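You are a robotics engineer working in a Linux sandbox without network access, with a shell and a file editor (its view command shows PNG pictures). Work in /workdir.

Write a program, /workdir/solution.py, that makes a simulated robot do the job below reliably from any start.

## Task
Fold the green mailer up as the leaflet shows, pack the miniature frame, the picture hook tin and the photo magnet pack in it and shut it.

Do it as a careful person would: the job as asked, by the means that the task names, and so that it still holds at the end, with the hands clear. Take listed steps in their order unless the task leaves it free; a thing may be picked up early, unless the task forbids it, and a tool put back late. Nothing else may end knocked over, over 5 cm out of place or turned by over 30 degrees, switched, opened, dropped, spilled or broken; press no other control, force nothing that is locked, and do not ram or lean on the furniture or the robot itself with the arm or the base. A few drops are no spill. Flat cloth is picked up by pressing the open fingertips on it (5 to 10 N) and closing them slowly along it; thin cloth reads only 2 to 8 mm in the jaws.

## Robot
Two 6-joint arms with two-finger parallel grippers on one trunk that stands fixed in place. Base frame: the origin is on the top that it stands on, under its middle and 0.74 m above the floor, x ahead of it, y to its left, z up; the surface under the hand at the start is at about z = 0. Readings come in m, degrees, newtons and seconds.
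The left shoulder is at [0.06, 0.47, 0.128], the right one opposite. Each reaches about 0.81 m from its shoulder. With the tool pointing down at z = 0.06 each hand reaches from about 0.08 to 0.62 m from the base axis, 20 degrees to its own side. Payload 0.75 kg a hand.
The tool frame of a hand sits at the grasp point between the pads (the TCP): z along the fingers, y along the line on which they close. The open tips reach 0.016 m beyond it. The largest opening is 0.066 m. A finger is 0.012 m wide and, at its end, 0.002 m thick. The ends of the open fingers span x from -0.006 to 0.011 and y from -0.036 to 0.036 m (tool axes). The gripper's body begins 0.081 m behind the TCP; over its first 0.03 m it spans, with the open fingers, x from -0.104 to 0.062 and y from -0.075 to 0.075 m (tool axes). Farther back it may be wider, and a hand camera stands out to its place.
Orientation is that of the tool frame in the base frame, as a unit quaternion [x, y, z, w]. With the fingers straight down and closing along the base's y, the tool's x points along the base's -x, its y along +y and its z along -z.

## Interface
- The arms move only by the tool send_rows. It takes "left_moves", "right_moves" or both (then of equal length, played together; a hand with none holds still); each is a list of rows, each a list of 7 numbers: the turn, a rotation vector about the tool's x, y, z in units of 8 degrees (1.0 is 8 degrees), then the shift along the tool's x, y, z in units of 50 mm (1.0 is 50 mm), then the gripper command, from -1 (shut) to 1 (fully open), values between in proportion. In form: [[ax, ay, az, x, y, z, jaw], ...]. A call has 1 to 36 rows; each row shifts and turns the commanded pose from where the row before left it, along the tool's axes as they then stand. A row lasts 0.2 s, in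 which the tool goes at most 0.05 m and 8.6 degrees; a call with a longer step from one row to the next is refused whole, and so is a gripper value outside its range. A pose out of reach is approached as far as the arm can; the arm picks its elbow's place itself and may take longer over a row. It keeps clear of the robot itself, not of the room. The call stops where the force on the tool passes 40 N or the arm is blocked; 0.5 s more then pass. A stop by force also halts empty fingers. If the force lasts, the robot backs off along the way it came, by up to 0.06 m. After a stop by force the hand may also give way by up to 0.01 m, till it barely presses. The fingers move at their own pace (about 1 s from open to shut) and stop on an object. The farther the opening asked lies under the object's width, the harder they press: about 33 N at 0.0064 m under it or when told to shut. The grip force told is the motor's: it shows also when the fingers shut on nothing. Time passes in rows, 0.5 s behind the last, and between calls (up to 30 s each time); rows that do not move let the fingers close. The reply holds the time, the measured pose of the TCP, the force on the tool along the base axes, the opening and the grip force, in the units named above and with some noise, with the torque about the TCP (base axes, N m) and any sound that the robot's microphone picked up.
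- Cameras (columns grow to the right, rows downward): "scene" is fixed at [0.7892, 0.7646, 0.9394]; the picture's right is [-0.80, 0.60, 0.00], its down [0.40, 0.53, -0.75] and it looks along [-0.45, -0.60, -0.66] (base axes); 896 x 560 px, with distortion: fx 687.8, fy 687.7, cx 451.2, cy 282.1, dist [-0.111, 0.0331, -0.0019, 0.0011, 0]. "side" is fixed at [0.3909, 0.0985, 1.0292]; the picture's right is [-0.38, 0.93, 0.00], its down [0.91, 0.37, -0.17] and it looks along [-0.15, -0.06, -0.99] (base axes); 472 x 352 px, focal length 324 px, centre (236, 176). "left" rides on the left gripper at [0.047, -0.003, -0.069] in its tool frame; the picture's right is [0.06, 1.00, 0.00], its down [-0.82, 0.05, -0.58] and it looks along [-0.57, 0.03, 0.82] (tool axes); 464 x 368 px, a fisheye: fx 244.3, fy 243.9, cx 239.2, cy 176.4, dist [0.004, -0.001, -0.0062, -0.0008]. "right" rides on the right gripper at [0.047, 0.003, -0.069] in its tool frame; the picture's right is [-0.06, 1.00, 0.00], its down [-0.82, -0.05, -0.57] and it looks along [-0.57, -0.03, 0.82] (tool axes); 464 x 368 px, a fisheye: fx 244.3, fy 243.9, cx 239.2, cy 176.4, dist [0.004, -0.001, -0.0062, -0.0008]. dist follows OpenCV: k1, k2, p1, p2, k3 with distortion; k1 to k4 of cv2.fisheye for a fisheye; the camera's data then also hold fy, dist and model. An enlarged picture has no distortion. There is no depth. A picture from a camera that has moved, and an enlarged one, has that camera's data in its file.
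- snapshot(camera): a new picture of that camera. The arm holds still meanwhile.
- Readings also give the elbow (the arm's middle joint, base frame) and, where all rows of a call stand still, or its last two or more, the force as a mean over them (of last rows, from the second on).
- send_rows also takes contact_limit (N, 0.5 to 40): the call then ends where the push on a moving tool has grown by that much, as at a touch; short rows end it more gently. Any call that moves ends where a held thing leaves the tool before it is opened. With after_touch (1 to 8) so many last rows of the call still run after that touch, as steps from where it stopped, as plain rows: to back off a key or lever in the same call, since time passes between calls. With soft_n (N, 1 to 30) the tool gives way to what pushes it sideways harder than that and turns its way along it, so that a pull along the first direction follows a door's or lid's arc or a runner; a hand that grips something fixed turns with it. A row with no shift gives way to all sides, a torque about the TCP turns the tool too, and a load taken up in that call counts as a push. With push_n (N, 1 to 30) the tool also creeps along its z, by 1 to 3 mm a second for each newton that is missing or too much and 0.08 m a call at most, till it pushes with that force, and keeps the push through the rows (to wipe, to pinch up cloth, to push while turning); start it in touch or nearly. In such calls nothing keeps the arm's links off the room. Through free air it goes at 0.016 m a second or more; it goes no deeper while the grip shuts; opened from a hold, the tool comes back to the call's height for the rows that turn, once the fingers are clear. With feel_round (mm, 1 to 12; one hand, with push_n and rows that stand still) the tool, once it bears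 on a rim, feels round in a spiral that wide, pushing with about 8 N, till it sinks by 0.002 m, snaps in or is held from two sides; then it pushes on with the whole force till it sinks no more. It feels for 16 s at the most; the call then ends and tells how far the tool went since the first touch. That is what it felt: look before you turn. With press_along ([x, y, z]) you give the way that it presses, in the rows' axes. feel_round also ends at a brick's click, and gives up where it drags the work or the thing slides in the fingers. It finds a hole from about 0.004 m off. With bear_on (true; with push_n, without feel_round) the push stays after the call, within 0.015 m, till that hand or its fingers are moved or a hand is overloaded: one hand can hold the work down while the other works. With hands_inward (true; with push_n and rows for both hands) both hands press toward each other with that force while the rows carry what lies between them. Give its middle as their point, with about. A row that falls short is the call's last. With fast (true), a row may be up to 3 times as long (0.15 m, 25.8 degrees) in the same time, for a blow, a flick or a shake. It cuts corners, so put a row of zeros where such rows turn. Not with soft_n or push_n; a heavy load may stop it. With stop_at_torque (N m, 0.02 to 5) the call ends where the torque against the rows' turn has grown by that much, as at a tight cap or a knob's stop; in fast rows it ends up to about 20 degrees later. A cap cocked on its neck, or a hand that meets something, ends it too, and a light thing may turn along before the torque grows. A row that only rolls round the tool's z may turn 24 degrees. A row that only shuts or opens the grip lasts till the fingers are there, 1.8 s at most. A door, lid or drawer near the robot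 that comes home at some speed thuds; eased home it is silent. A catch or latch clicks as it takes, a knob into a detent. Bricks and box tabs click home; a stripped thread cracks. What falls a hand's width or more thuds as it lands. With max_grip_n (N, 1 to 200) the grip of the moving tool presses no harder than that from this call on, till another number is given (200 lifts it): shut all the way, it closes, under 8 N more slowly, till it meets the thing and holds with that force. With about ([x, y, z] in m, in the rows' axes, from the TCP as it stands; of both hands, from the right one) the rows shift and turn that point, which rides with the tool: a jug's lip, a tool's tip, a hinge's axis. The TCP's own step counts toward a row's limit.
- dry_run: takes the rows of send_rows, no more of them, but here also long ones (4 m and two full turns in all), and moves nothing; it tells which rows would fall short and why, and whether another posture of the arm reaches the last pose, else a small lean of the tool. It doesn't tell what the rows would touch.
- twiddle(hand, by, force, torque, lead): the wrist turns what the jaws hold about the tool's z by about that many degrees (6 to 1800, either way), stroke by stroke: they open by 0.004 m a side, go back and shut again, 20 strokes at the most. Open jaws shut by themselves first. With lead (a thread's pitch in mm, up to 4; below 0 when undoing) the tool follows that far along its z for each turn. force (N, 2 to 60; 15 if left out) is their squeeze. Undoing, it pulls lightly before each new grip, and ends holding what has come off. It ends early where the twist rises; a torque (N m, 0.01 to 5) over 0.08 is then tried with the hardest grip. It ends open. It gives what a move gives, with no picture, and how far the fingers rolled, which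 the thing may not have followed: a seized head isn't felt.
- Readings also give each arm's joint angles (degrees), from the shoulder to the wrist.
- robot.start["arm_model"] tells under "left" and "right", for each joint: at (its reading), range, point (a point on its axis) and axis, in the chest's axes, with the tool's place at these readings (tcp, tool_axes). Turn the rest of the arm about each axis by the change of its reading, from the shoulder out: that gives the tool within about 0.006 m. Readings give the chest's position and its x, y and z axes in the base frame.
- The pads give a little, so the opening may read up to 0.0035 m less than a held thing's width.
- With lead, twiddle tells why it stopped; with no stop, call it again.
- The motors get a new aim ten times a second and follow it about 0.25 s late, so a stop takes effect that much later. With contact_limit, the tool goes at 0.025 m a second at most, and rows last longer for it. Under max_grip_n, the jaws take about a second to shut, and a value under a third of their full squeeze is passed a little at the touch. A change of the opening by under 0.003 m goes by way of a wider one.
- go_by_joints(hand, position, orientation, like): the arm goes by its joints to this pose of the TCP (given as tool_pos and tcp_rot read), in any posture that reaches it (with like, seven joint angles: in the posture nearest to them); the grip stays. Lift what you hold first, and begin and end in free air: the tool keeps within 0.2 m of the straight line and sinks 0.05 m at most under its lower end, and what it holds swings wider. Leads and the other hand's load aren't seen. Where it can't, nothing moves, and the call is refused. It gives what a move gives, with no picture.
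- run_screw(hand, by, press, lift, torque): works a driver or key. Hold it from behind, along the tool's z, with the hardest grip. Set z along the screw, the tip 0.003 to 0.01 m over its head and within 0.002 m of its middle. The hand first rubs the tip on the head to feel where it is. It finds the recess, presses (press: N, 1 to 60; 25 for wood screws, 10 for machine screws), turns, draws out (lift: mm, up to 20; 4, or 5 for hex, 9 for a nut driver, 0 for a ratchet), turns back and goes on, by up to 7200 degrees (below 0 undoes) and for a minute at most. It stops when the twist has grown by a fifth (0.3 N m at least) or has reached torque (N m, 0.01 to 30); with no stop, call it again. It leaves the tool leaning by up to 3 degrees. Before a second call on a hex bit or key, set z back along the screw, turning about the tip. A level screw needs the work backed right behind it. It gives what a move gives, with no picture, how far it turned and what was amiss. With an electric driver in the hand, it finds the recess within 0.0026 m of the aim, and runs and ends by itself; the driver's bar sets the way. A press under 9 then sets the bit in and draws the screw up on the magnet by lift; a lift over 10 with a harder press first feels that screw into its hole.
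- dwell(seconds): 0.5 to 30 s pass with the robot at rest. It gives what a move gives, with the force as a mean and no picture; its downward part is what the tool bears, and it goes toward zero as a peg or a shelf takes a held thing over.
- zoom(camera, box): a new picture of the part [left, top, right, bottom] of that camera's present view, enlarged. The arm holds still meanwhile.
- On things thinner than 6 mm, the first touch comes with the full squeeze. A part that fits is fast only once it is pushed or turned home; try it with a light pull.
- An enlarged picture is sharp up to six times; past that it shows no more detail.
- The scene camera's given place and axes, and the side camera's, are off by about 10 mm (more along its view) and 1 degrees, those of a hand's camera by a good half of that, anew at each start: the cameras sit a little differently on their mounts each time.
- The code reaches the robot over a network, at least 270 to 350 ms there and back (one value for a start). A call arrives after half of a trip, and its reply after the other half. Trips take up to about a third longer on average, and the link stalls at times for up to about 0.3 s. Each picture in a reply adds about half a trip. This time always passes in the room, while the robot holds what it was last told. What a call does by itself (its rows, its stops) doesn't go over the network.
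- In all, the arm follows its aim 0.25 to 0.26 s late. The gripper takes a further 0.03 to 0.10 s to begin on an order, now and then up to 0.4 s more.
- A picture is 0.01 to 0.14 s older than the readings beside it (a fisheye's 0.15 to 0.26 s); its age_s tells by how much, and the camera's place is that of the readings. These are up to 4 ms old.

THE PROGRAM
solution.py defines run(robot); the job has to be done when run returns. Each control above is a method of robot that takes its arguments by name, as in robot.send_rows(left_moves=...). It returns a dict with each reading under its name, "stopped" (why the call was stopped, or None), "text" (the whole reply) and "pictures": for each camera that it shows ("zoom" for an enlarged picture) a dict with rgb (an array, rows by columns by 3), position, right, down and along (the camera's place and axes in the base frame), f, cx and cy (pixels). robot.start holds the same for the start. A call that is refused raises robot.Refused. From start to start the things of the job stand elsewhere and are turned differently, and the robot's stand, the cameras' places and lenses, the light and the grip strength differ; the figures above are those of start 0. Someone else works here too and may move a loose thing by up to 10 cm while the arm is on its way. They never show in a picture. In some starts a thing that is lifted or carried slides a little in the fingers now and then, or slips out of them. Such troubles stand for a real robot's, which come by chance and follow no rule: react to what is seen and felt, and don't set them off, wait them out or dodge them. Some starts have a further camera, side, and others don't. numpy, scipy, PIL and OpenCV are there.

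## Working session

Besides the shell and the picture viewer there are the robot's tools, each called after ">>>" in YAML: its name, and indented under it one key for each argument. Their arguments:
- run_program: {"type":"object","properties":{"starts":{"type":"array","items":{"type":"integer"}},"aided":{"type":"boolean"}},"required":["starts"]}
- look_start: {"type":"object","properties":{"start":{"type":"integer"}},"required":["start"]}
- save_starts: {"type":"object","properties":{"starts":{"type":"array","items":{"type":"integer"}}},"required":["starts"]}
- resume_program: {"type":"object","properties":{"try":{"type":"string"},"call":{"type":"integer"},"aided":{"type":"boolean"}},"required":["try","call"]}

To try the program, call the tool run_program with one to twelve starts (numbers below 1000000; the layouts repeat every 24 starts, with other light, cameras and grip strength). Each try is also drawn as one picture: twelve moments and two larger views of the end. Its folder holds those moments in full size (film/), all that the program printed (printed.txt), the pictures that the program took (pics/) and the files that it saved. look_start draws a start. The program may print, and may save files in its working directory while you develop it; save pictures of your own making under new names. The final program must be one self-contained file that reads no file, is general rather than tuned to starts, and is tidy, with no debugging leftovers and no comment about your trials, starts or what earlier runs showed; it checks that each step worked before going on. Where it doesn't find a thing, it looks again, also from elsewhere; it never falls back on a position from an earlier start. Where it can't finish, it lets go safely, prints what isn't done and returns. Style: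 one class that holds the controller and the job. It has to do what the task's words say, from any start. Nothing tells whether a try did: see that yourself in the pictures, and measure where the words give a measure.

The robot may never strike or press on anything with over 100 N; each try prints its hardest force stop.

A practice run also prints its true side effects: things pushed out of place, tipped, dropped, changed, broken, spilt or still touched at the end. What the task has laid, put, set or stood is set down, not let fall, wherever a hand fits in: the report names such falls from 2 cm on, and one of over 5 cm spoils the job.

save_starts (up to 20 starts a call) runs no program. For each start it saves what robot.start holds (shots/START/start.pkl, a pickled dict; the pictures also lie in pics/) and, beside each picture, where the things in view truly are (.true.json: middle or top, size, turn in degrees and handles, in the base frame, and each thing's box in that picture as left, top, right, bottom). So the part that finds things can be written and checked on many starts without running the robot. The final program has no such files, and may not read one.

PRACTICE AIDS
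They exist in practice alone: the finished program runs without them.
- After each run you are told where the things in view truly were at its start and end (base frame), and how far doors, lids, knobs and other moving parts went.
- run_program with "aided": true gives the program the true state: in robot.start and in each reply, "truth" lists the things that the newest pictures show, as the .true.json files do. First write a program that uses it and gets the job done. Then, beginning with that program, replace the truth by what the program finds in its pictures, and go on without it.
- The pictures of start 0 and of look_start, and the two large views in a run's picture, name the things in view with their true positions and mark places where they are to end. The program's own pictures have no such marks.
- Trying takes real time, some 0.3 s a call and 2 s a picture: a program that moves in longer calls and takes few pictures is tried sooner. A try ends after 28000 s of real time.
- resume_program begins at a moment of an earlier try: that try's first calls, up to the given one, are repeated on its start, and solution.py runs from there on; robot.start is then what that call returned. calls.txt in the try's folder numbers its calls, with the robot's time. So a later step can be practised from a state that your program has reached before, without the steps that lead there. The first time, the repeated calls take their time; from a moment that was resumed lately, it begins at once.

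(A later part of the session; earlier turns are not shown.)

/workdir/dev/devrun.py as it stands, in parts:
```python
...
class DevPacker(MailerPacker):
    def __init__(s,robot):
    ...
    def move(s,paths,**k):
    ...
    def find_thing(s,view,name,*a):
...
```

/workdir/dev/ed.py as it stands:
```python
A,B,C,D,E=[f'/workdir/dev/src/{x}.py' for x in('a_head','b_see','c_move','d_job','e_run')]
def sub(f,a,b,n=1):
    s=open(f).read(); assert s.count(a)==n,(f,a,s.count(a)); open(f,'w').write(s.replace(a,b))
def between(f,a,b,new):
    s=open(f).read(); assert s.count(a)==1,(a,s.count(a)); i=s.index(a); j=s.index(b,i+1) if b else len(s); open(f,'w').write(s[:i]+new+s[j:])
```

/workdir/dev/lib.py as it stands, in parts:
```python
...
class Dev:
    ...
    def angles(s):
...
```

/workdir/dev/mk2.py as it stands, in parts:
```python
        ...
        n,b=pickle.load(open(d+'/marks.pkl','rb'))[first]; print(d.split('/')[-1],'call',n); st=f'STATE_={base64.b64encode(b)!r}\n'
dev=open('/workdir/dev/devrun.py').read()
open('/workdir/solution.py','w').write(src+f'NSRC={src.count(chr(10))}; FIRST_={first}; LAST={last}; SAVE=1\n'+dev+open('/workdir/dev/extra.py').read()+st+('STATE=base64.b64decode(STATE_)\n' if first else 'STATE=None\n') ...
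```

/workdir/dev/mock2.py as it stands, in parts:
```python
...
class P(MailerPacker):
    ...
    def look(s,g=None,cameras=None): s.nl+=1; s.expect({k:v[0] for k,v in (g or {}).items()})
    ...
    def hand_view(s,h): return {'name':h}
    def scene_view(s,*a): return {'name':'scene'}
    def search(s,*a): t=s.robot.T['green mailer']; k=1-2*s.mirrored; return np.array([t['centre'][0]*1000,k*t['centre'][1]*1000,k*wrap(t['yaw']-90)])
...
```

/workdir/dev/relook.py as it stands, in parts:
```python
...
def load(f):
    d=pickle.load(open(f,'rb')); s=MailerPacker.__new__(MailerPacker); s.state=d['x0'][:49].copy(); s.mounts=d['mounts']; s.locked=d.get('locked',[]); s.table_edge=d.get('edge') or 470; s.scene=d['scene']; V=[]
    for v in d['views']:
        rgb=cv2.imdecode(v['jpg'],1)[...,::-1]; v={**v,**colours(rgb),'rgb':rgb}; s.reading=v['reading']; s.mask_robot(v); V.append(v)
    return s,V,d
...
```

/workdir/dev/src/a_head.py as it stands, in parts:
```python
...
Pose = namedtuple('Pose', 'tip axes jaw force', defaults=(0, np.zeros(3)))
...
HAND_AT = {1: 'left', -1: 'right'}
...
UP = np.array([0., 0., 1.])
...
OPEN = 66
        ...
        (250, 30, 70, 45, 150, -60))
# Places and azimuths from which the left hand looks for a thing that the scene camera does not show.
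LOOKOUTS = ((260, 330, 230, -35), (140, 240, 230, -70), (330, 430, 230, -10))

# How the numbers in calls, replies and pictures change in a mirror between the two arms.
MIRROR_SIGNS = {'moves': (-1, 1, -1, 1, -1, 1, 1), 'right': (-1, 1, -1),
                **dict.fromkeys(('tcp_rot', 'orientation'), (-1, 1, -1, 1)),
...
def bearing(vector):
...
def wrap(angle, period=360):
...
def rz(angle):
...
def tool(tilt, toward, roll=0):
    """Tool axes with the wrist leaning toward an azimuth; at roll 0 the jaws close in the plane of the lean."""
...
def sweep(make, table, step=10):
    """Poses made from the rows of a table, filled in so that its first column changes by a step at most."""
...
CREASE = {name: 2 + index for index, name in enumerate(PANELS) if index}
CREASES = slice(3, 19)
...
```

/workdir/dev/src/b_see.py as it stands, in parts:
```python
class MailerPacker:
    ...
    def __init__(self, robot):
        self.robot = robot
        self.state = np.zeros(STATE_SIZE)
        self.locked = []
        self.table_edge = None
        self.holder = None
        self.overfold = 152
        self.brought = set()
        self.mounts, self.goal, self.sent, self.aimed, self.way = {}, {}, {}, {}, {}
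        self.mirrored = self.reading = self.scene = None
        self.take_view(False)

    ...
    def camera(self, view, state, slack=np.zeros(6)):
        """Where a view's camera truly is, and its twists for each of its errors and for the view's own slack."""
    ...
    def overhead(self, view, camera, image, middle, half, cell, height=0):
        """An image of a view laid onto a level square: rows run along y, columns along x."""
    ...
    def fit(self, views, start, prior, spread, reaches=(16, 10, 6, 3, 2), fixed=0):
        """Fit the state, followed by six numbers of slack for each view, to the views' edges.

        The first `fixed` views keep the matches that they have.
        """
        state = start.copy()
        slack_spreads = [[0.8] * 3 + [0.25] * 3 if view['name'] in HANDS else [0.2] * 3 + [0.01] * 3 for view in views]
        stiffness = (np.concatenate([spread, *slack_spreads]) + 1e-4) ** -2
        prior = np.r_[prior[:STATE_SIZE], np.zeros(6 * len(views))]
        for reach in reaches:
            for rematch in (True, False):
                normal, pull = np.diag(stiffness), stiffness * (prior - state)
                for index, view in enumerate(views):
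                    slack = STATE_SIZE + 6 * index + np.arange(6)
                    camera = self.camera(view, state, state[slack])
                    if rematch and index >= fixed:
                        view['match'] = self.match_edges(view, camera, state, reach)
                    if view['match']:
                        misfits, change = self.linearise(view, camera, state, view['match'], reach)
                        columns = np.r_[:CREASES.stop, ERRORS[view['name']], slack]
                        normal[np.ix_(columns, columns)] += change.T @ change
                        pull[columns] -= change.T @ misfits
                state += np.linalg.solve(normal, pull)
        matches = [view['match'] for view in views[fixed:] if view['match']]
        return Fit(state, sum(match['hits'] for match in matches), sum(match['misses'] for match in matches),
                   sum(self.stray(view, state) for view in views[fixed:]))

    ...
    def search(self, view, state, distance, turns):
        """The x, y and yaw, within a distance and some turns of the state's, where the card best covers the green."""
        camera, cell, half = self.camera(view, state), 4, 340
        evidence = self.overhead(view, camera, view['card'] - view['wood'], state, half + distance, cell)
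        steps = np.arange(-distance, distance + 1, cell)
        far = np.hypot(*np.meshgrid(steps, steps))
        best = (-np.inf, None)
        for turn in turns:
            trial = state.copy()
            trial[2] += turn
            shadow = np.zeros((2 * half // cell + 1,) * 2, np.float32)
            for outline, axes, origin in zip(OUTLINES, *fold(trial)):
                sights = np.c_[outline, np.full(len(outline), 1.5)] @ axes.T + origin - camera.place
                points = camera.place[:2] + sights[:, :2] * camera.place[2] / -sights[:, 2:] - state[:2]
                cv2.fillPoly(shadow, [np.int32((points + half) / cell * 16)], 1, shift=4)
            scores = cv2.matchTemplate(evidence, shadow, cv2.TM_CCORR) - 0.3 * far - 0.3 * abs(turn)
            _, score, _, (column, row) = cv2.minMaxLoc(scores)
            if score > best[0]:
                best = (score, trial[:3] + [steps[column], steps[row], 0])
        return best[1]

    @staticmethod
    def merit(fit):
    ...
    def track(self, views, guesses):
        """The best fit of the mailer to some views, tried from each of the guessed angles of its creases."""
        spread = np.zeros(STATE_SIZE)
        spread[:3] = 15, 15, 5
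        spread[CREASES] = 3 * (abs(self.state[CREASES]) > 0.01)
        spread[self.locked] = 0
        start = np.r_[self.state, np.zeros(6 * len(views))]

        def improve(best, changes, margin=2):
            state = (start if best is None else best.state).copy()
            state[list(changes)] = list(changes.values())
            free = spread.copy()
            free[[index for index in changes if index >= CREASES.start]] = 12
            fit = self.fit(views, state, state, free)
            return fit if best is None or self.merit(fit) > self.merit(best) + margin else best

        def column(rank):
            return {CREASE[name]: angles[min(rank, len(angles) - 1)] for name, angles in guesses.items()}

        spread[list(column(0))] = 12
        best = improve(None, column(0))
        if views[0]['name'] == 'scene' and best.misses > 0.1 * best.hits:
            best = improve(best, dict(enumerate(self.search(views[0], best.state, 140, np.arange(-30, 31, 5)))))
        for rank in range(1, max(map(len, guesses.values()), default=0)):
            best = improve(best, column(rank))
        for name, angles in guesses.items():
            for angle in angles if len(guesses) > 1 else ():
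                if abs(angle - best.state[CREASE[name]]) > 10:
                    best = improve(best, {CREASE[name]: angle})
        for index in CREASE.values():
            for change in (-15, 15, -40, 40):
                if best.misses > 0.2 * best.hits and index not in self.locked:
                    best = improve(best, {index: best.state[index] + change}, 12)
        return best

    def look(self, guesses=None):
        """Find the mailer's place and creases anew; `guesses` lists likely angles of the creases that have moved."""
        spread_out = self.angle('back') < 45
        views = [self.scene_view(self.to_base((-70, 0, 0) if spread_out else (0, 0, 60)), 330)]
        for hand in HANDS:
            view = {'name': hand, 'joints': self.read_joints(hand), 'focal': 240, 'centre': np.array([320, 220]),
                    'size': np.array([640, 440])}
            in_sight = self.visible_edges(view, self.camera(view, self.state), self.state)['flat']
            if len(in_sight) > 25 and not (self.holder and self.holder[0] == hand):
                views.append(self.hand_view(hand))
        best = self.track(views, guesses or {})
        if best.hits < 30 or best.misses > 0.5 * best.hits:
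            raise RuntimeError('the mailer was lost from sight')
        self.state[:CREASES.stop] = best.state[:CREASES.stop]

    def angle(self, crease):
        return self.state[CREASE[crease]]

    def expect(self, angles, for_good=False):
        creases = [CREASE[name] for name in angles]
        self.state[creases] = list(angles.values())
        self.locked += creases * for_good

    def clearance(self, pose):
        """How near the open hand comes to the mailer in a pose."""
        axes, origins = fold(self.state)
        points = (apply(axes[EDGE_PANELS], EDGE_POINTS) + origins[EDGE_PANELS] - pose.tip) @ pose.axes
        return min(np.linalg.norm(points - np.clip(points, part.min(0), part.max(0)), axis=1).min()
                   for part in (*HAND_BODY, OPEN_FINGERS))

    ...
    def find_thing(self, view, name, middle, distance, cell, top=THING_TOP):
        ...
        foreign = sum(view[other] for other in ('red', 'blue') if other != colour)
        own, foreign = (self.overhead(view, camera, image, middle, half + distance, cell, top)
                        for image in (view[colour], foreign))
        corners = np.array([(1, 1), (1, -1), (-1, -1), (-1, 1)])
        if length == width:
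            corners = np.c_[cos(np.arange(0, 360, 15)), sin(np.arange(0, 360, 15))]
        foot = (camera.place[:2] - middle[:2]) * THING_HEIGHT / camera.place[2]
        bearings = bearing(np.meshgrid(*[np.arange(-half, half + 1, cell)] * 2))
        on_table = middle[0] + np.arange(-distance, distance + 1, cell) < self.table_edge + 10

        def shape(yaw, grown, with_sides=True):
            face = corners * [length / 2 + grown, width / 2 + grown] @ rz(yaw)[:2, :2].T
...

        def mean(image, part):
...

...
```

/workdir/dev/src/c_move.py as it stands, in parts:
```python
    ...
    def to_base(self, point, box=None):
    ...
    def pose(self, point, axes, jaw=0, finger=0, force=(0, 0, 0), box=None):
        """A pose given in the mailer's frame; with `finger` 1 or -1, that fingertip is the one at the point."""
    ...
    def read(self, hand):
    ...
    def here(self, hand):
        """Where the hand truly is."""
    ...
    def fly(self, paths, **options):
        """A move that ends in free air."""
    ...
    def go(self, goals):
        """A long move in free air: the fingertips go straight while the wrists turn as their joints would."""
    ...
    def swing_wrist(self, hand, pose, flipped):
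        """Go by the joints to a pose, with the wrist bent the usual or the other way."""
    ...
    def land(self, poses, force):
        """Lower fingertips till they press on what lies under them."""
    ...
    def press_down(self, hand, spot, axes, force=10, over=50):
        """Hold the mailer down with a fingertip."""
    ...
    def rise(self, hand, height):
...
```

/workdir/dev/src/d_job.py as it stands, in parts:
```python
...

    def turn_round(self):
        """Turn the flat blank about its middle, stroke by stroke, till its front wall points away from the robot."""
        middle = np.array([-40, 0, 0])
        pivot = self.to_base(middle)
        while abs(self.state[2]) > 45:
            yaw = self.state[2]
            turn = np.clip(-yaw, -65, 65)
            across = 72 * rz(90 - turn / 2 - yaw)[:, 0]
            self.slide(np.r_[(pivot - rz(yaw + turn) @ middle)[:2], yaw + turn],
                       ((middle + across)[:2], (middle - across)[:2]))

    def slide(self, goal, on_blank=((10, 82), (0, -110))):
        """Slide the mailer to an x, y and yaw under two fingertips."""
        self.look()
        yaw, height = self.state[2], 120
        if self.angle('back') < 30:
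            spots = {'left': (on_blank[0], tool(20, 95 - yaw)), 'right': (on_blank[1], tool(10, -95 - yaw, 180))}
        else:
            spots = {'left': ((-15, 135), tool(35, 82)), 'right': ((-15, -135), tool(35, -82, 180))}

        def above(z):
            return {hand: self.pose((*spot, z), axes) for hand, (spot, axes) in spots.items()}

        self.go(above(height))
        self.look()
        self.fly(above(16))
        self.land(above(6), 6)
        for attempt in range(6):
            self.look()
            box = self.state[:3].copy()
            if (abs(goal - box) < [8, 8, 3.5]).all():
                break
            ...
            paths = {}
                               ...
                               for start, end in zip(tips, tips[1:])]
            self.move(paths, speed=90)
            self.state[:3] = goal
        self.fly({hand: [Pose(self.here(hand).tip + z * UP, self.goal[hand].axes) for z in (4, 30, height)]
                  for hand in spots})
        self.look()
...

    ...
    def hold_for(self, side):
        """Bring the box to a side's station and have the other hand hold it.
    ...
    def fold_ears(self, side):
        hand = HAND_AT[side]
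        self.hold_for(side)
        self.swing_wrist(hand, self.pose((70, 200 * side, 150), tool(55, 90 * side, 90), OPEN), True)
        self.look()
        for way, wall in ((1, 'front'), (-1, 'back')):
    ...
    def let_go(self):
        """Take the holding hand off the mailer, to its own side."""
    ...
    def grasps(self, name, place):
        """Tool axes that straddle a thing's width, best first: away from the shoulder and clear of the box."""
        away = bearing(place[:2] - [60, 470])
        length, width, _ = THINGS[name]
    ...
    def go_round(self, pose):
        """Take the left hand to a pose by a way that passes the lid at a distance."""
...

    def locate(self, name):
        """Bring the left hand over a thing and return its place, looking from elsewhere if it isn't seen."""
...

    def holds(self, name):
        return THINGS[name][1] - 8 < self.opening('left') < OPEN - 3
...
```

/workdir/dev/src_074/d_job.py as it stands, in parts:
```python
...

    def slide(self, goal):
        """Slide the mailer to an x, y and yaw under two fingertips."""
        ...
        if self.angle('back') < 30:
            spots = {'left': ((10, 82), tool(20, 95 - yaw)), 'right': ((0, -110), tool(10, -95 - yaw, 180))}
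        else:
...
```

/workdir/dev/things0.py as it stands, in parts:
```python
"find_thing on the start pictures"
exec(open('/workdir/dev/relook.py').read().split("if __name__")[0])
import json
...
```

```bash
cd /workdir && cat dev/devrun.py; cat dev/mock2.py; cat dev/extra.py
```

```text
import pickle,time,traceback,inspect,base64
LOG=open('log.txt','w')
def log(*a): print(*a,file=LOG,flush=True)
def ri(v): return str(np.round(v).astype(int).tolist()).replace(' ','')
def short(n):
    w=n.split()[2:]; g={'right':'+','left':'-'}.get(w[0],''); w=' '.join(w[1:] if g else w)
    return {'front wall':'front','back wall':'back','front ear':'front ear','back ear':'back ear','lid wing':'wing','outer wall':'outer','wall top':'top','inner wall':'inner','lid':'lid','tuck flap':'tuck'}.get(w,w.split()[-1])+g
AB=lambda n:n.replace('front ear','fe').replace('back ear','be').replace('front','F').replace('back','B').replace('outer','o').replace('inner','i').replace('top','t').replace('wing','w')
def where():
    f=[x for x in inspect.stack(0)[1:] if x.lineno<NSRC and x.function not in('move','fly','go','insist','play','call','<lambda>','land','look')]
    return ' '.join(f'{x.function}:{x.lineno}' for x in f[:1])
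class DevPacker(MailerPacker):
    def __init__(s,robot):
        s.fresh=set(); s.lastpic=-9; s.n=0; s.tr={}; s.ta={}; s.last={}
        if STATE and robot.start['time']>1:
            s.mirrored=False; s.robot=robot; s.reading=robot.start; d=pickle.loads(STATE); s.__dict__.update(d)
            s.goal={h:Pose(*g) for h,g in s.goal.items()}; s.holder=s.holder and (s.holder[0],Pose(*s.holder[1]))
        else: super().__init__(robot)
        s.marks={}; s.pics=[]; s.looks=[]; s.take(robot.start); s.mirrored and s.__dict__.update(reading=mirror(robot.start))
    def mark(s,name):
        d={k:v for k,v in s.__dict__.items() if k not in('robot','reading','marks','pics','looks','views')}; d['goal']={h:tuple(g) for h,g in s.goal.items()}; d['holder']=s.holder and (s.holder[0],tuple(s.holder[1]))
        d['scene']={k:v for k,v in s.scene.items() if k!='rgb'}|{'rgb':np.zeros(s.scene['rgb'].shape[:2]+(0,))}
        s.marks[name]=(s.n,pickle.dumps(d)); pickle.dump(s.marks,open('marks.pkl','wb')); log('MARK',name,s.n,'t',round(s.reading['time']),'cpu',round(time.process_time()),'real',time.strftime('%H:%M'))
    def take(s,r):
        if s.mirrored and 'truth' in r: r=dict(r,truth=[dict(t,name=t['name'].replace('left','L_').replace('right','left').replace('L_','right'),**({'centre':[t['centre'][0],-t['centre'][1],t['centre'][2]]} if 'centre' in t else {}),**({'yaw':(180-t['yaw'] if t['name']=='green mailer' else -t['yaw'])} if 'yaw' in t else {})) for t in r['truth']])
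        if 'truth' in r: s.fresh=(s.fresh if 'pictures' in r and r['pictures'] and s.n-s.lastpic==1 else set())|{short(t['name']) for t in r['truth'] if 'now' in t and t['name'].startswith('green mailer ')}
        if r.get('pictures'): s.lastpic=s.n
        for t in r.get('truth',[]):
            s.tr[t['name']]=t
            if 'now' in t and t['name'].startswith('green mailer '): s.ta[short(t['name'])]=t['now']
    def call(s,control,**k):
        try: r=super().call(control,**k)
        except RuntimeError as e: s.n+=REFUSED_COUNTS; log('  REFUSED',where(),str(e)[:200]); raise
        s.n+=control!='dry_run' or DRY_COUNTS; s.take(r)
        if r.get('stopped'): log('  STOP',where(),r['stopped'][:110])
        for l in r['text'].split('\n'):
            if 'heard' in l or 'short' in l: log('  TEXT',l[:140])
        return r
    def truebox(s):
        m=s.tr.get('green mailer'); return np.array([m['centre'][0]*1000,m['centre'][1]*1000,wrap(m['yaw']-90)]) if m else s.state[:3].copy()
    def changes(s):
        now=dict(s.ta); m=s.tr.get('green mailer'); o=[f'{AB(k)}={v:.0f}' for k,v in now.items() if abs(v-s.last.get(k,0))>=1.5 and s.last.update({k:v}) is None]
        if m:
            b=ri(s.truebox())+(f" tilt{m['tilt']}" if m['tilt'] else '')
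            if b!=s.last.get('box'): o.append('box'+b); s.last['box']=b
        return ' '.join(o)
    def move(s,paths,**k):
        r=super().move(paths,**k); T=rz(-s.state[2])
        log(f' m{s.n} {where()}',' | '.join(f"{h[0].upper()}{ri(s.to_mailer(s.here(h).tip))} e{ri(T@(s.here(h).tip-s.goal[h].tip))} F{ri(T@s.reading[h+'_force'])} w{s.opening(h):.1f}" for h in paths),s.changes())
        return r
    def track(s,views,guesses):
        x0=s.state.copy(); b=super().track(views,guesses); x=b.state; s.views=(views,x); d=x[:3]-s.truebox()
        log(f'L{s.n} {where()}',''.join(v['name'][0] for v in views),f"{b.hits}/{b.misses}/{b.stray}",'err',d.round(1),'slack',[round(float(np.linalg.norm(x[49+6*i:52+6*i])),1) for i,v in enumerate(views) if v['name']!='scene'],
            ' '.join(f"{AB(n)}:{x[i]:.0f}({s.ta.get(n,0):.0f}{'' if n in s.fresh else '?'})" for n,i in CREASE.items() if n in guesses or (n in s.fresh and abs(x[i]-s.ta[n])>5)),s.changes())
        s.save(views,dict(x0=x0,guesses=guesses,x=x)); return b
    def save(s,views,d):
        if SAVE: pickle.dump(d|dict(locked=s.locked,edge=s.table_edge,ta=dict(s.ta),box=s.truebox(),tr={n:s.tr.get(n) for n in THINGS},mounts=s.mounts,scene={k:v for k,v in s.scene.items() if k!='rgb'},where=where(),
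            views=[{k:v[k] for k in('name','focal','centre','size','joints','reading') if k in v}|{'jpg':cv2.imencode('.jpg',v['rgb'][...,::-1],[cv2.IMWRITE_JPEG_QUALITY,93,cv2.IMWRITE_JPEG_SAMPLING_FACTOR,cv2.IMWRITE_JPEG_SAMPLING_FACTOR_444])[1]} for v in views]),open(f'look{s.n:04d}.pkl','wb'))
    def view_of(s,name,picture):
        v=super().view_of(name,picture); v['reading']={k:x for k,x in s.reading.items() if k.startswith(HANDS)}; return v
    def add_view(s,views,state,view):
        n=len(views); x=super().add_view(views,state,view); m=view.get('match'); log(f' cal{s.n}',view['name'],m and (int(m['hits']),int(m['misses'])),'' if len(views)>n else 'REJECTED'); s.save([view],dict(x0=state,x=x,cal=1)); return x
    def survey(s):
        super().survey(); log('CAL err',(s.state[:3]-s.truebox()).round(1),'edge',s.table_edge,'L',s.state[19:31].round(1),'R',s.state[31:43].round(1))
    def find_thing(s,view,name,*a):
        p=super().find_thing(view,name,*a); t=s.tr.get(name)
        log(f'T{s.n}',view['name'],name,p if p is None else p.round(),round(s.score,2),t and p is not None and ('err',(p[:2]-np.array(t['centre'][:2])*1000).round(1),wrap(p[2]-t['yaw'],180))); s.save([view],dict(x0=s.state.copy(),x=s.state.copy(),thing=(name,a))); return p
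    def clear_hands(s):
        e=s.__dict__.pop('trouble',None); log('TROUBLE',repr(e)[:200],e and [f'{f.name}:{f.lineno}' for f in traceback.extract_tb(e.__traceback__)[1:] if f.lineno<NSRC]); s.shot(); super().clear_hands()
    def probe(s,on_lid): pass
    def setup(s,first): pass
    def shot(s):
        v=s.scene_view(s.to_base((0,0,50)),260); cv2.imwrite(f'shot{s.n:04d}.jpg',v['rgb'][...,::-1])
REFUSED_COUNTS=0; DRY_COUNTS=1
def run(robot):
    s=DevPacker(robot); steps=s.steps(); FIRST=FIRST_*(robot.start['time']>1); s.setup(FIRST)
    try:
        for i in range(FIRST,min(LAST+1,len(steps))):
            log('==',i,steps[i][0]); s.attempt(steps[i][1]); s.mark(i+1)
        log('DONE',{AB(k):round(v) for k,v in s.ta.items()},[(ri(s.to_mailer(np.array(s.tr[n]['centre'])*1000))) for n in THINGS if n in s.tr])
    except Exception as e:
        log('FAILED',repr(e)[:200],[f'{f.name}:{f.lineno}' for f in traceback.extract_tb(e.__traceback__)[1:] if f.lineno<NSRC]); s.shot()
"offline run on ideal arms over layouts: reach, limits, collisions"
import os,sys,pickle,json,glob,traceback; os.chdir('/tmp')
exec(compile(''.join(open(f).read() for f in sorted(glob.glob('/workdir/dev/src/*.py'))),'sol','exec'))
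from scipy.spatial import cKDTree
_c=open('/workdir/dev/chk.py').read(); _n={'np':np}; exec(_c[_c.index('def grid'):_c.index('def pdist')],_n)
_h=_n['hand'](0); _r=np.random.RandomState(0); C0=np.vstack(list(_h.values())); _k=_r.rand(len(C0))<0.15; FG=(np.sign(C0[:,1])*(np.arange(len(C0))<len(_h['fing'])))[_k]; C0=C0[_k]
def ri(v): return str(np.round(v).astype(int).tolist()).replace(' ','')
def segd(P,a,b): u=np.clip((P-a)@(b-a)/((b-a)@(b-a)),0,1); return np.linalg.norm(P-a-u[:,None]*(b-a),axis=1).min()
SEEN={}
class Mock:
    Refused=KeyError
    def cloud(m,h): p,R=m.P[h]; return (C0+np.outer(FG,[0,m.jaw[h]/2,0])+[0,0,15])@R.T+p
    def __init__(m,st):
        m.st=st; m.jaw={'left':66,'right':66}; m.start=pickle.load(open(f'/workdir/shots/{st}/start.pkl','rb')); m.T={t['name']:t for f in glob.glob(f'/workdir/shots/{st}/pics/*.true.json') for t in json.load(open(f))['things']}
        m.q={h:np.delete(m.start[h+'_joint angles'],2) for h in HANDS}; m.P={h:(np.array(m.start[h+'_tool_pos'])*1000,Rotation.from_quat(m.start[h+'_tcp_rot']).as_matrix()) for h in HANDS}; m.n=0; m.t=0
    def reply(m):
        r={'time':m.t,'stopped':None,'text':'click','pictures':{'scene':0}}; m.n+=1; m.t+=1
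        for h in HANDS: r.update({h+'_tool_pos':m.P[h][0]/1000,h+'_tcp_rot':Rotation.from_matrix(m.P[h][1]).as_quat(),h+'_joint angles':np.insert(m.q[h],2,0),h+'_force':np.zeros(3),h+'_gripper_width':0.052})
        return r
    def send_rows(m,left_moves=None,right_moves=None):
        Ws={h:{} for h in HANDS}
        for i in range(len(left_moves or right_moves)):
            m.t+=.2
            for h,rows in(('left',left_moves),('right',right_moves)):
                if not rows: continue
                r=rows[i]; W=Ws[h]; m.jaw[h]=(r[6]+1)*33
                p,R=m.P[h]; p=p+R@np.array(r[3:6])*50; R=R@rotation(np.array(r[:3])*8); m.P[h]=(p,R); q=inverse(h,p+TIP*R[:,2],R,m.q[h])
                low=lambda k,v,lim: W.__setitem__(k,min(W.get(k,999),round(v))) if v<lim else 0
                rr=np.hypot(*(p-200*R[:,2]-[60,470*SIDE[h],0])[:2])
                low('rmin',rr,175); low('rmax-',-rr,-565); low('q5',abs(q[4]),14)
                low(f'limit{np.argmin(np.minimum(q-JOINT_LOW,JOINT_HIGH-q))+1}',min((q-JOINT_LOW).min(),(JOINT_HIGH-q).min()),5); m.q[h]=q
                C=m.cloud(h); J=forward(h,q)[2]; low('self',segd(C[C0[:,0]<-60],J[2],J[3]),65)
                low('mast',(np.hypot(C[:,0],C[:,1])-np.where(C[:,2]<80,45,22)).min(),20); low('table',C[C0[:,2]<-70,2].min()+max(0,-(p+R[:,2]*TIP)[2]),8)
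                if m.st==21:
                    Q=np.vstack([C]+[J[2]+(J[3]-J[2])*u+[35,0,0] for u in(.5,.75,1)]); n_=unit(np.cross([-69,-428,0],[120,-50,295])); n_*=-np.sign(n_[0]); Q=Q[(Q[:,2]<310)&(Q[:,1]<190)&(Q[:,1]>-320)]
                    if len(Q): low('leaflet',((Q-[497,160,0])@n_).min(),35)
                o=HANDS[h=='left']
                if np.linalg.norm(p-m.P[o][0])<330: low('hands',cKDTree(C).query(m.cloud(o))[0].min(),12)
        if os.environ.get("Q"): print(m.n,{h[0]:ri(m.q[h]) for h in HANDS})
        for h,W in Ws.items():
            for k,v in W.items(): SEEN.setdefault((' '.join(f'{f.name}:{f.lineno}' for f in traceback.extract_stack() if f.filename=='sol' and f.name not in('move','fly','go','play','call','insist','<lambda>')),h[0],k),[]).append(f'{m.st}:{v}')
        return m.reply()
    def go_by_joints(m,hand,position,orientation,like):
        R=Rotation.from_quat(orientation).as_matrix(); m.P[hand]=(np.array(position)*1000,R); m.q[hand]=inverse(hand,m.P[hand][0]+TIP*R[:,2],R,np.delete(like,2)); return m.reply()
    def dry_run(m,**k): return {'text':'every row is in reach'}
    def dwell(m,seconds): return m.reply()
    def snapshot(m,camera): return m.reply()
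class P(MailerPacker):
    nl=0
    def look(s,g=None,cameras=None): s.nl+=1; s.expect({k:v[0] for k,v in (g or {}).items()})
    def view_of(s,n,p): return {'name':n}
    def hand_view(s,h): return {'name':h}
    def scene_view(s,*a): return {'name':'scene'}
    def search(s,*a): t=s.robot.T['green mailer']; k=1-2*s.mirrored; return np.array([t['centre'][0]*1000,k*t['centre'][1]*1000,k*wrap(t['yaw']-90)])
    def add_view(s,V,x,v): V.append(v); return x.copy()
    def calibrate(s,V,x,*a): return Fit(x,0,0,0)
    def lid_gap(s): return 0
    def find_table_edge(s,V): return [340,420,460][s.robot.st%3]
    def find_thing(s,v,n,*a):
        t=s.robot.T.get(n) or s.robot.T['picture hook tin']; k=1-2*s.mirrored; return np.array([t['centre'][0]*1000,k*t['centre'][1]*1000,k*t['yaw']])
for st in [int(a) for a in sys.argv[1:]] or range(24):
    M=Mock(st); s=P(M)
    try:
        for n,f in s.steps(): f()
        s.expect({'lid':52,'tuck':52}); s.shut(); s.clear_hands()
        if len(sys.argv)>1: print(st,'ok',M.n,'calls',s.nl,'looks',round(M.t),'s')
    except Exception as e: print(st,'FAIL',repr(e)[:150],[f'{f.name}:{f.lineno}' for f in traceback.extract_tb(e.__traceback__)[1:]])
for k,v in SEEN.items(): print(*k,len(v),' '.join(sorted(v,key=lambda x:int(x.split(':')[1]))[:5]))
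def lid_gap(s):
    g=MailerPacker.lid_gap(s); log('GAP',g,s.tops,'lid',s.ta.get('lid'),'tuck',s.ta.get('tuck')); s.save([s.hand_view('right')],dict(x0=s.state.copy(),x=s.state.copy(),gap=g)); return g
DevPacker.lid_gap=lid_gap
```

```bash
cd /workdir && python3 - <<'E'
import json,glob
T={t['name']:t for f in glob.glob('shots/21/pics/*.true.json') for t in json.load(open(f))['things']}
for n,t in T.items():
    if 'now' not in t: print(n,t.get('centre'),t.get('size'),t.get('yaw'))
E
grep -n "" runs/076_start21/log.txt | sed -n 1,200p | grep -v "survey\|cal[0-9]" | head -50
```

```text
green mailer [0.137, 0.065, 0.002] [0.186, 0.113, 0.003] -99.0
miniature frame [0.32, -0.49, 0.013] [0.072, 0.054, 0.016] 18.0
green mailer inside None [0.142, 0.086] -99.0
picture hook tin [0.294, -0.409, 0.013] [0.052, 0.052, 0.016] 18.0
photo magnet pack [0.267, -0.329, 0.013] [0.074, 0.05, 0.016] 18.0
gift tray [0.294, -0.409, 0.006] [0.13, 0.27, 0.012] 18.0
1:== 0 finding the mailer
2: m2 park:950 L[265,448,218] e[0,-2,-2] F[6,1,2] w66.0 | R[265,-449,219] e[0,1,-1] F[6,2,5] w66.0 box[137,65,171]
22: m35 rise:940 L[-68,-106,171] e[2,-2,1] F[0,0,-5] w66.0 
23: m36 park:950 L[-206,-486,220] e[0,6,0] F[4,-1,-5] w66.0 
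42: m65 rise:940 R[-45,36,170] e[3,1,0] F[0,-1,-5] w66.0 
43: m66 park:950 R[-69,394,219] e[-1,-6,-1] F[5,-1,-5] w66.0 
45:CAL err [-0.5 -0.  -0.2] edge 420 L [ 0.3 -0.5  0.6 -0.8 -0.9 -1.9  8.5  0.1 -4.8 -0.  -0.2  0.1] R [ 0.2 -0.4  0.3 -0.5 -0.3  1.3  3.7 -3.2 -2.8  0.1 -0.2  0.1]
46:MARK 1 67 t 147 cpu 8 real 01:16
47:== 1 creasing the front wall
48:L70 slide:1016 slr 252/10/80 err [-0.6 -0.1 -0.2] slack [0.1, 0.5]  
49: m71 slide:1026 L[-89,-58,112] e[-1,-4,-8] F[1,-8,-1] w0.0 | R[3,59,115] e[-4,5,-5] F[2,6,-1] w0.0 
50:L74 slide:1027 slr 453/15/143 err [-0.7 -1.  -0.2] slack [0.7, 2.0]  
51: m75 slide:1028 L[-89,-55,18] e[-2,-1,2] F[1,2,2] w0.0 | R[6,54,16] e[-2,0,0] F[1,-2,4] w0.0 
52: m76 slide:1029 L[-89,-57,6] e[-2,-3,0] F[0,-4,16] w0.0 | R[8,58,5] e[0,3,-1] F[-1,1,17] w0.0 box[137,-66,-171]
53:L79 slide:1031 slr 230/21/202 err [-0.4 -0.1 -0.1] slack [1.2, 0.6]  
54: m80 slide:1042 L[-21,-64,6] e[-25,-2,0] F[-8,-15,17] w0.0 | R[-67,60,5] e[7,1,0] F[10,10,14] w0.0 box[153,-73,-152]
55:L83 slide:1031 slr 226/15/159 err [ 0.1 -0.7 -0.8] slack [1.1, 0.6]  box[153,-73,-151]
56:  STOP slide:1042 stopped in row 2 (right hand): the force on the tool passed its limit at 40 N (the readings are from after the
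57: m84 slide:1042 L[-27,-66,7] e[0,0,0] F[2,4,0] w0.0 | R[-41,64,6] e[0,0,0] F[-9,-5,0] w0.0 box[154,-75,-149]
58:L87 slide:1031 slr 236/17/166 err [-0.  -0.1  0.2] slack [1.3, 0.5]  box[154,-75,-150]
59:  STOP slide:1042 stopped in row 5 (right hand): the force on the tool passed its limit at 40 N (the readings are from after the
60: m88 slide:1042 L[-18,-58,7] e[0,0,0] F[0,4,2] w0.0 | R[-54,57,6] e[0,0,0] F[-6,-5,2] w0.0 box[158,-77,-146]
61:L91 slide:1031 slr 248/15/155 err [-0.4  0.2  0.2] slack [1.3, 0.7]  
62:  STOP slide:1042 stopped in row 3 (right hand): the force on the tool passed its limit at 40 N (the readings are from after the
63: m92 slide:1042 L[-14,-55,7] e[0,0,0] F[4,8,0] w0.9 | R[-58,52,5] e[0,0,0] F[-6,-4,0] w0.0 box[160,-77,-143]
64:L95 slide:1031 slr 267/17/165 err [-0.3 -0.4 -0.7] slack [1.1, 0.5]  
65:  STOP slide:1042 stopped in row 4 (right hand): the force on the tool passed its limit at 40 N (the readings are from after the
66: m96 slide:1042 L[-7,-49,7] e[0,0,0] F[4,5,3] w0.0 | R[-63,44,6] e[0,0,0] F[-4,-2,0] w0.0 box[161,-78,-142]
67:L99 slide:1031 slr 276/20/172 err [0.  0.1 0. ] slack [1.3, 0.7]  box[161,-77,-142]
68:  STOP slide:1042 stopped in row 4 (left hand): the force on the tool passed its limit at 40 N (the readings are from after the 
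69: m100 slide:1042 L[9,-31,7] e[0,0,0] F[3,6,6] w0.0 | R[-67,47,6] e[0,0,0] F[-2,0,1] w0.0 box[161,-82,-141]
70: m101 slide:1044 L[-39,-44,124] e[-9,-4,-3] F[0,0,-4] w0.0 | R[-45,63,123] e[1,-5,-2] F[-1,0,-5] w0.0 box[160,-76,-141]
71:L104 slide:1046 slr 444/22/197 err [ 0.5 -0.5 -0.5] slack [0.3, 0.3]  
72:TROUBLE RuntimeError('the mailer did not slide into place') ['<lambda>:1807', 'fold_in:1772', 'crease_front:1128', 'turn_round:1011', 'slide:1048']
73: m106 clear_hands:1782 L[3,-39,126] e[0,1,2] F[3,4,-2] w14.1 
74: m107 clear_hands:1782 R[-64,45,128] e[0,0,3] F[-7,-4,0] w14.1 
75: m108 clear_hands:1788 L[-6,-59,201] e[0,0,0] F[0,0,-5] w14.1 
76: m109 clear_hands:1788 L[-116,-201,201] e[2,-1,0] F[4,6,2] w14.1 
77: m110 park:950 L[-410,-344,221] e[-1,3,1] F[3,-3,-5] w66.0 
78: m111 clear_hands:1788 R[-59,47,205] e[1,-2,-1] F[0,0,-4] w14.1 
79: m112 clear_hands:1788 R[81,226,205] e[-1,-2,-1] F[-6,0,2] w14.1 
80: m113 park:950 R[151,358,221] e[0,1,1] F[4,-3,-4] w65.6 
81:L116 attempt:1797 slr 288/24/93 err [-0.3  0.3 -0.7] slack [0.3, 0.7]  
82:L119 slide:1016 slr 287/29/91 err [-0.3  0.4 -0.7] slack [0.3, 0.7]  
83: m120 slide:1026 L[-112,-25,113] e[-4,-2,-7] F[-3,-8,-2] w0.0 | R[30,28,114] e[2,4,-6] F[6,4,-2] w0.0 
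84:L123 slide:1027 slr 468/22/148 err [ 0.2 -0.5 -0.6] slack [1.3, 1.7]  
85: m124 slide:1028 L[-109,-23,17] e[-1,0,1] F[1,2,3] w0.0 | R[27,25,18] e[-1,1,2] F[-2,-1,3] w0.0 
86: m125 slide:1029 L[-110,-26,6] e[-2,-2,0] F[-1,-5,14] w0.0 | R[29,27,5] e[1,3,-1] F[1,1,17] w0.0 box[160,-77,-141]
87:L128 slide:1031 slr 236/27/190 err [ 0.4  0.6 -0.5] slack [1.6, 0.7]  
88:  STOP slide:1042 stopped in row 6 (left hand): the force on the tool passed its limit at 40 N (the readings are from after the 
```

View /workdir/shots/21/pics/000_scene.png

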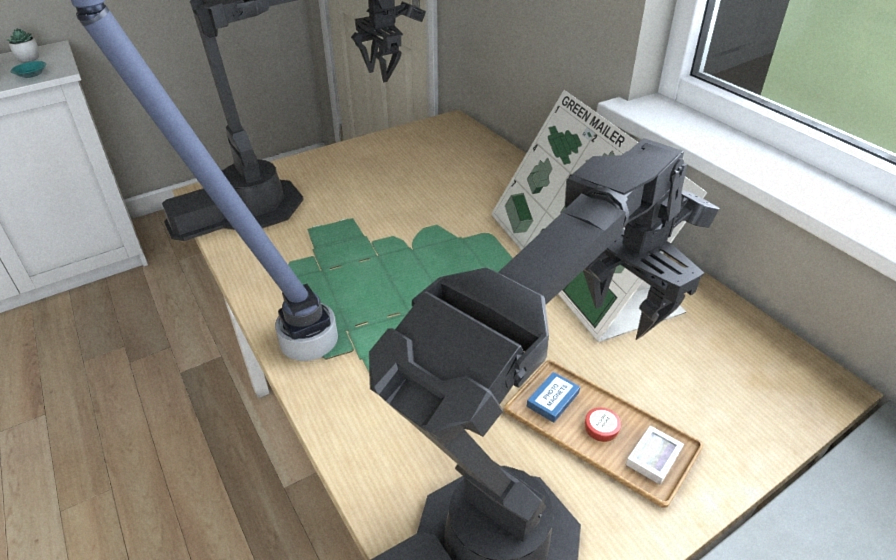

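```bash
cd /workdir && ls runs/076_start21/ | head -30; python3 - <<'E'
import sys; sys.argv=['x']
exec(open('dev/relook.py').read().split("if __name__")[0])
import glob
ims=[]
for f in ['runs/076_start21/look0070.pkl','runs/076_start21/look0116.pkl',sorted(glob.glob('runs/076_start21/look*.pkl'))[-1]]:
    s,V,d=load(f); v=V[0]; cam=s.camera(v,d['x'][:49])
    o=s.overhead(v,cam,v['rgb'],(120,-30),280,1)
    o=np.ascontiguousarray(o[::-1]); cv2.circle(o,(280-120,280-30),3,(255,0,0),-1); cv2.circle(o,(280-120,280-30),45,(255,0,0),1)
    ims.append(o); print(d['box'],cam.place)
cv2.imwrite('/tmp/m.jpg',np.hstack(ims)[...,::-1])
E
grep -n "box\[" runs/076_start21/log.txt | sed 's/.*\(box\[.*\)/\1/' | tr '\n' ' '
```

```text
calls.txt
film
film.png
log.txt
look0006.pkl
look0009.pkl
look0012.pkl
look0015.pkl
look0018.pkl
look0021.pkl
look0024.pkl
look0027.pkl
look0030.pkl
look0034.pkl
look0039.pkl
look0042.pkl
look0045.pkl
look0048.pkl
look0051.pkl
look0054.pkl
look0057.pkl
look0060.pkl
look0064.pkl
look0067.pkl
look0070.pkl
look0074.pkl
look0079.pkl
look0083.pkl
look0087.pkl
look0091.pkl
[ 137.  -65. -171.] [-183.57060734  759.36911282  731.74379886]
[ 160.  -76. -141.] [-183.57060733  759.36911283  731.74379886]
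[ 174.  -73. -131.] [-183.57060734  759.36911286  731.74379881]
box[137,65,171] box[137,-65,-171] box[137,-66,-171] box[153,-73,-152] box[153,-73,-151] box[154,-75,-149] box[154,-75,-150] box[158,-77,-146] box[160,-77,-143] box[161,-78,-142] box[161,-77,-142] box[161,-82,-141] box[160,-76,-141] box[160,-77,-141] box[174,-72,-130] box[175,-72,-131] box[175,-73,-131] box[174,-73,-131] 
```

View /tmp/m.jpg

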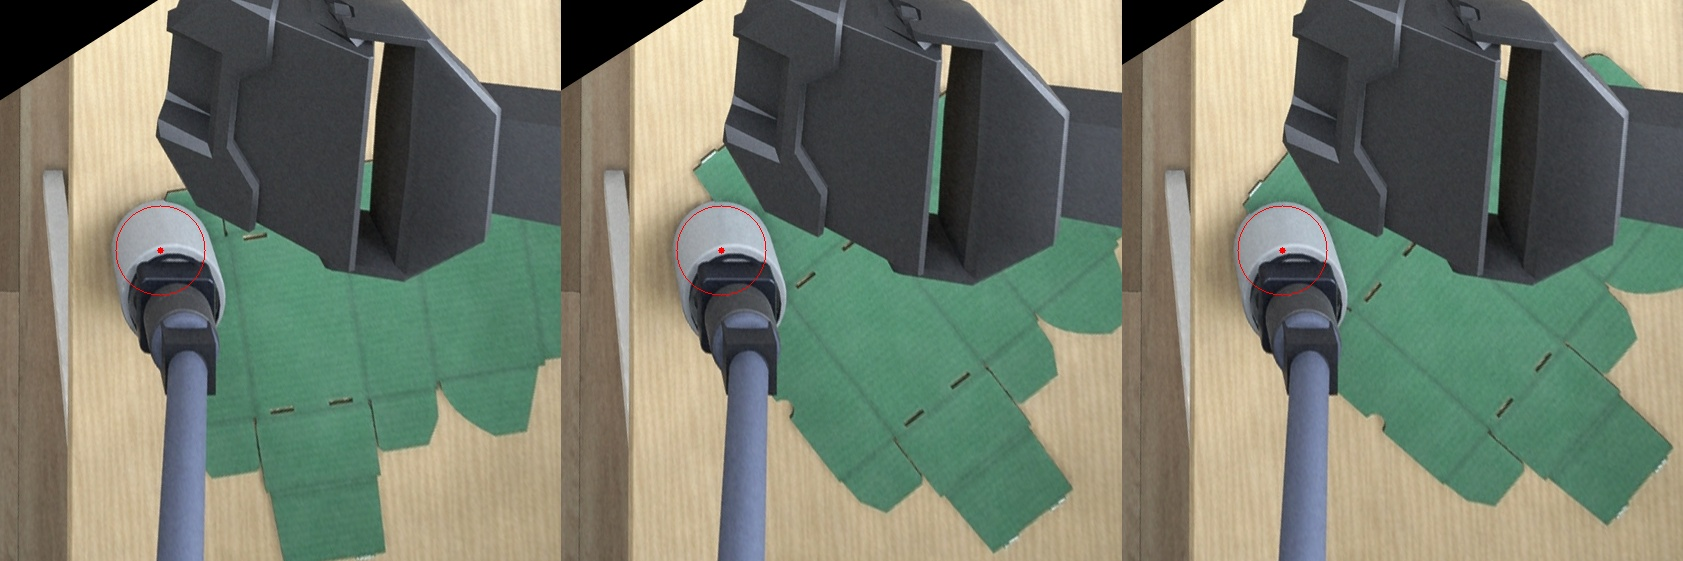

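```bash
cd /workdir && cp -r dev/src dev/src_076 && python3 - <<'E'
exec(open('/workdir/dev/ed.py').read())
# A: limits
sub(A,"        self.locked = []\n","        self.limits = dict.fromkeys(CREASE, (-75, 170))\n")
sub(B,"""                state += np.linalg.solve(normal, pull)
""","""                state += np.linalg.solve(normal, pull)
                state[CREASES] = np.clip(state[CREASES], *zip(*self.limits.values()))
""")
sub(B,"""        spread[CREASES] = 3 * (abs(self.state[CREASES]) > 0.01)
        spread[self.locked] = 0
""","""        spread[CREASES] = [3 * (self.angle(name) != 0 and low < high) for name, (low, high) in self.limits.items()]
""".replace("self.angle(name) != 0","abs(self.angle(name)) > 0.01"))
between(B,"""        for index in CREASE.values():
            for change in""","        return best\n\n    def look","""        for name, (low, high) in self.limits.items():
            for change in (-15, 15, -40, 40):
                angle = best.state[CREASE[name]] + change
                if best.misses > 0.2 * best.hits and low < angle < high:
                    best = improve(best, {CREASE[name]: angle}, 12)
""")
between(B,"    def expect(self, angles, for_good=False):","    def clearance","""    def expect(self, angles, for_good=False):
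        for name, angle in angles.items():
            self.state[CREASE[name]] = angle
            if for_good:
                self.limits[name] = angle, angle

""")
sub(D,"""        hand = HAND_AT[side]
        self.hold_for(side)
        self.swing_wrist(hand, self.pose((70""","""        hand = HAND_AT[side]
        self.limits.update(front=(77, 99), back=(77, 102))
        self.hold_for(side)
        self.swing_wrist(hand, self.pose((70""")
# wide search
sub(B,"""            best = improve(best, dict(enumerate(self.search(views[0], best.state, 140, np.arange(-30, 31, 5)))))
""","""            turns = np.arange(-180, 180, 5) if best.misses > best.hits else np.arange(-30, 31, 5)
            best = improve(best, dict(enumerate(self.search(views[0], best.state, 140, turns))))
""")
sub(B,"""        self.state[:CREASES.stop] = best.state[:CREASES.stop]
""","""        self.state[:CREASES.stop] = best.state[:CREASES.stop]
        self.state[2] = wrap(self.state[2])
""")
# B: lookouts
between(A,"# Places and azimuths from which","\n# How the numbers","""# Bearings and distances from the left shoulder at which its hand looks for a thing that the scene camera misses.
LOOKOUTS = ((-35, 235), (-85, 235), (-55, 350), (0, 330))
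LEFT_SHOULDER = np.array([60, 470, 0])
""")
sub(B,"""        on_table = middle[0] + np.arange(-distance, distance + 1, cell) < self.table_edge + 10
""","""        x, y = np.meshgrid(*(centre + np.arange(-distance, distance + 1, cell) for centre in middle[:2]))
        away = np.hypot(x - LEFT_SHOULDER[0], y - LEFT_SHOULDER[1])
        on_table = (x > -40) & (x < self.table_edge + 10) & (away > 125) & (away < 560)
""")
sub(D,"away = bearing(place[:2] - [60, 470])","away = bearing(place - LEFT_SHOULDER)")
between(D,"    def locate(self, name):","    def holds",'''    def visit(self, name, place):
        """Bring the left hand over the place where a thing seems to lie; returns its place, if it is there."""
        for _ in range(3):
            if place is None:
                break
            try:
                self.go_round(Pose(np.r_[place[:2], 110], self.grasps(name, place)[0], OPEN))
            except RuntimeError:
                break
            over, place = place, self.find_thing(self.hand_view('left'), name, place, 110, 1)
            if place is not None and np.linalg.norm((place - over)[:2]) < 15:
                return place
        return None

    def locate(self, name):
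        """Bring the left hand over a thing and return its place, looking from elsewhere if it isn't seen."""
        middle = np.array([190., 340, 0])
        for lookout in (None, *LOOKOUTS):
            if lookout:
                toward, distance = lookout
                self.go_round(Pose(LEFT_SHOULDER + rz(toward) @ [distance, 0, 260], tool(10, toward, -90), OPEN))
            view = self.hand_view('left') if lookout else self.scene_view(middle, 330)
            place = self.visit(name, self.find_thing(view, name, middle, 270, 2))
            if place is not None:
                return place
        raise RuntimeError(f'the {name} was not found')

''')
# C: turn_round
between(D,"    def turn_round(self):","    def slide",'''    def turn_round(self):
        """Drag the flat blank round one fingertip with the other, till its front wall points away from the robot."""
        middle, radius = np.array([-40, 0, 0]), 165
        holding, dragging = tool(20, -110, 180), tool(15, 140)
        for _ in range(6):
            yaw = self.state[2]
            if abs(yaw) < 35:
                return self.let_go()
            pivot = self.to_base(middle)
            if not self.holder:
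                self.go({'right': Pose(pivot + 110 * UP, holding)})
                self.press_down('right', middle[:2], rz(-yaw) @ holding, 8)
            start = min((yaw + spot + 5) % 360 - 5 for spot in (180, 76, -76))
            end = min(115, start + -yaw % 360)

            def at(angle, z, drag=0):
                return Pose(pivot + rz(angle) @ [radius, 0, z], dragging, 0, drag * rz(angle) @ [0, 1.5, -6])

            self.go({'left': at(start, 110)})
            self.fly({'left': at(start, 16)})
            self.land({'left': at(start, 6)}, 6)
            z = self.goal['left'].tip[2]
            self.move({'left': sweep(at, [(start, z, 1), (end, z, 1)])}, speed=70)
            turn = bearing(self.here('left').tip - pivot) - start
            self.goal['left'] = self.here('left')
            self.rise('left', 110)
            self.state[:3] = *(pivot - rz(yaw + turn) @ middle)[:2], yaw + turn
            self.look()
        raise RuntimeError('the blank did not turn round')

''')
sub(D,"def slide(self, goal, on_blank=((10, 82), (0, -110))):","def slide(self, goal):")
sub(D,"{'left': (on_blank[0], tool(20, 95 - yaw)), 'right': (on_blank[1], tool(10, -95 - yaw, 180))}","{'left': ((10, 82), tool(20, 95 - yaw)), 'right': ((0, -110), tool(10, -95 - yaw, 180))}")
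sub(D,"""            self.move(paths, speed=90)
            self.state[:3] = goal
""","""            if not self.move(paths, speed=75)[0]:
                self.state[:3] = goal
""")
sub('/workdir/dev/devrun.py',"locked=s.locked","limits=dict(s.limits)")
sub('/workdir/dev/devrun.py',"        else: super().__init__(robot)","            if 'limits' not in d: s.limits={n:(s.angle(n),)*2 if CREASE[n] in s.locked else (-75,170) for n in CREASE}\n        else: super().__init__(robot)")
sub('/workdir/dev/relook.py',"s.locked=d.get('locked',[]);","s.limits=d.get('limits') or {n:(s.angle(n),)*2 if CREASE[n] in d.get('locked',[]) else (77,100) if n in('front','back') and s.angle('outer+')>80 else (-75,170) for n in CREASE};")
E
python3 dev/relook.py runs/076_start2/look0291.pkl runs/076_start2/look0302.pkl; python3 dev/mock2.py 21 22 0; python3 - <<'E'
import glob,re
import numpy as np
# initial yaws
import json
for st in range(24):
    T={t['name']:t for f in glob.glob(f'/workdir/shots/{st}/pics/*.true.json') for t in json.load(open(f))['things']}
    print(st,round((T['green mailer']['yaw']-90+180)%360-180),end='; ')
E
```

```text
076_start2/look0291.pkl fold_ears:1351 sr 273/78/146 [ 7.  -5.3 -0. ] F:159(86) o-:11(0) 4.2s
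076_start2/look0302.pkl check_fold:1309 sr 281/58/149 [ 1.3 -2.2  0.3] F:167(83) fe-:-85(36) w-:-10(0) 4.4s
21 ok 385 calls 76 looks 827 s
22 ok 376 calls 66 looks 820 s
0 ok 364 calls 61 looks 799 s
survey:979 r leaflet 2 21:29 21:32
fold_in:1772 raise_back:1223 r q5 1 21:14
fold_in:1772 raise_front:1241 l self 1 21:65
fold_in:1772 raise_front:1259 rise:940 l self 1 21:63
fold_ears:1353 fold_in:1772 fold_ear:1286 r leaflet 1 21:25
fold_ears:1353 fold_in:1772 fold_ear:1287 r leaflet 1 21:32
fold_wings:1654 fold_in:1772 fold_wing:1642 r rmin 3 21:156 0:159 22:163
fold_wings:1654 fold_in:1772 fold_wing:1643 r rmin 2 21:170 0:174
fold_wings:1654 fold_in:1772 fold_wing:1642 l rmin 3 0:152 22:156 21:163
fold_in:1772 raise_back:1223 l q5 2 22:14 0:14
roll_side:1428 let_go:1438 r hands 2 22:11 0:11
fold_wings:1654 fold_in:1772 fold_wing:1643 l rmin 2 0:167 22:170
fold_ears:1353 fold_in:1772 fold_ear:1280 r rmin 1 0:174
fold_ears:1353 fold_in:1772 fold_ear:1286 r rmin 1 0:173
fold_wings:1654 fold_in:1772 fold_wing:1636 l rmin 1 0:174
0 24; 1 14; 2 4; 3 -10; 4 -13; 5 24; 6 -21; 7 -7; 8 -8; 9 -10; 10 -30; 11 26; 12 -23; 13 3; 14 -23; 15 -27; 16 -23; 17 26; 18 17; 19 33; 20 -5; 21 171; 22 16; 23 -25; Traceback (most recent call last):
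  File "<stdin>", line 3, in <module>
  File "<string>", line 3, in sub
AssertionError: ('/workdir/dev/src/a_head.py', '        self.locked = []\n', 0)
```

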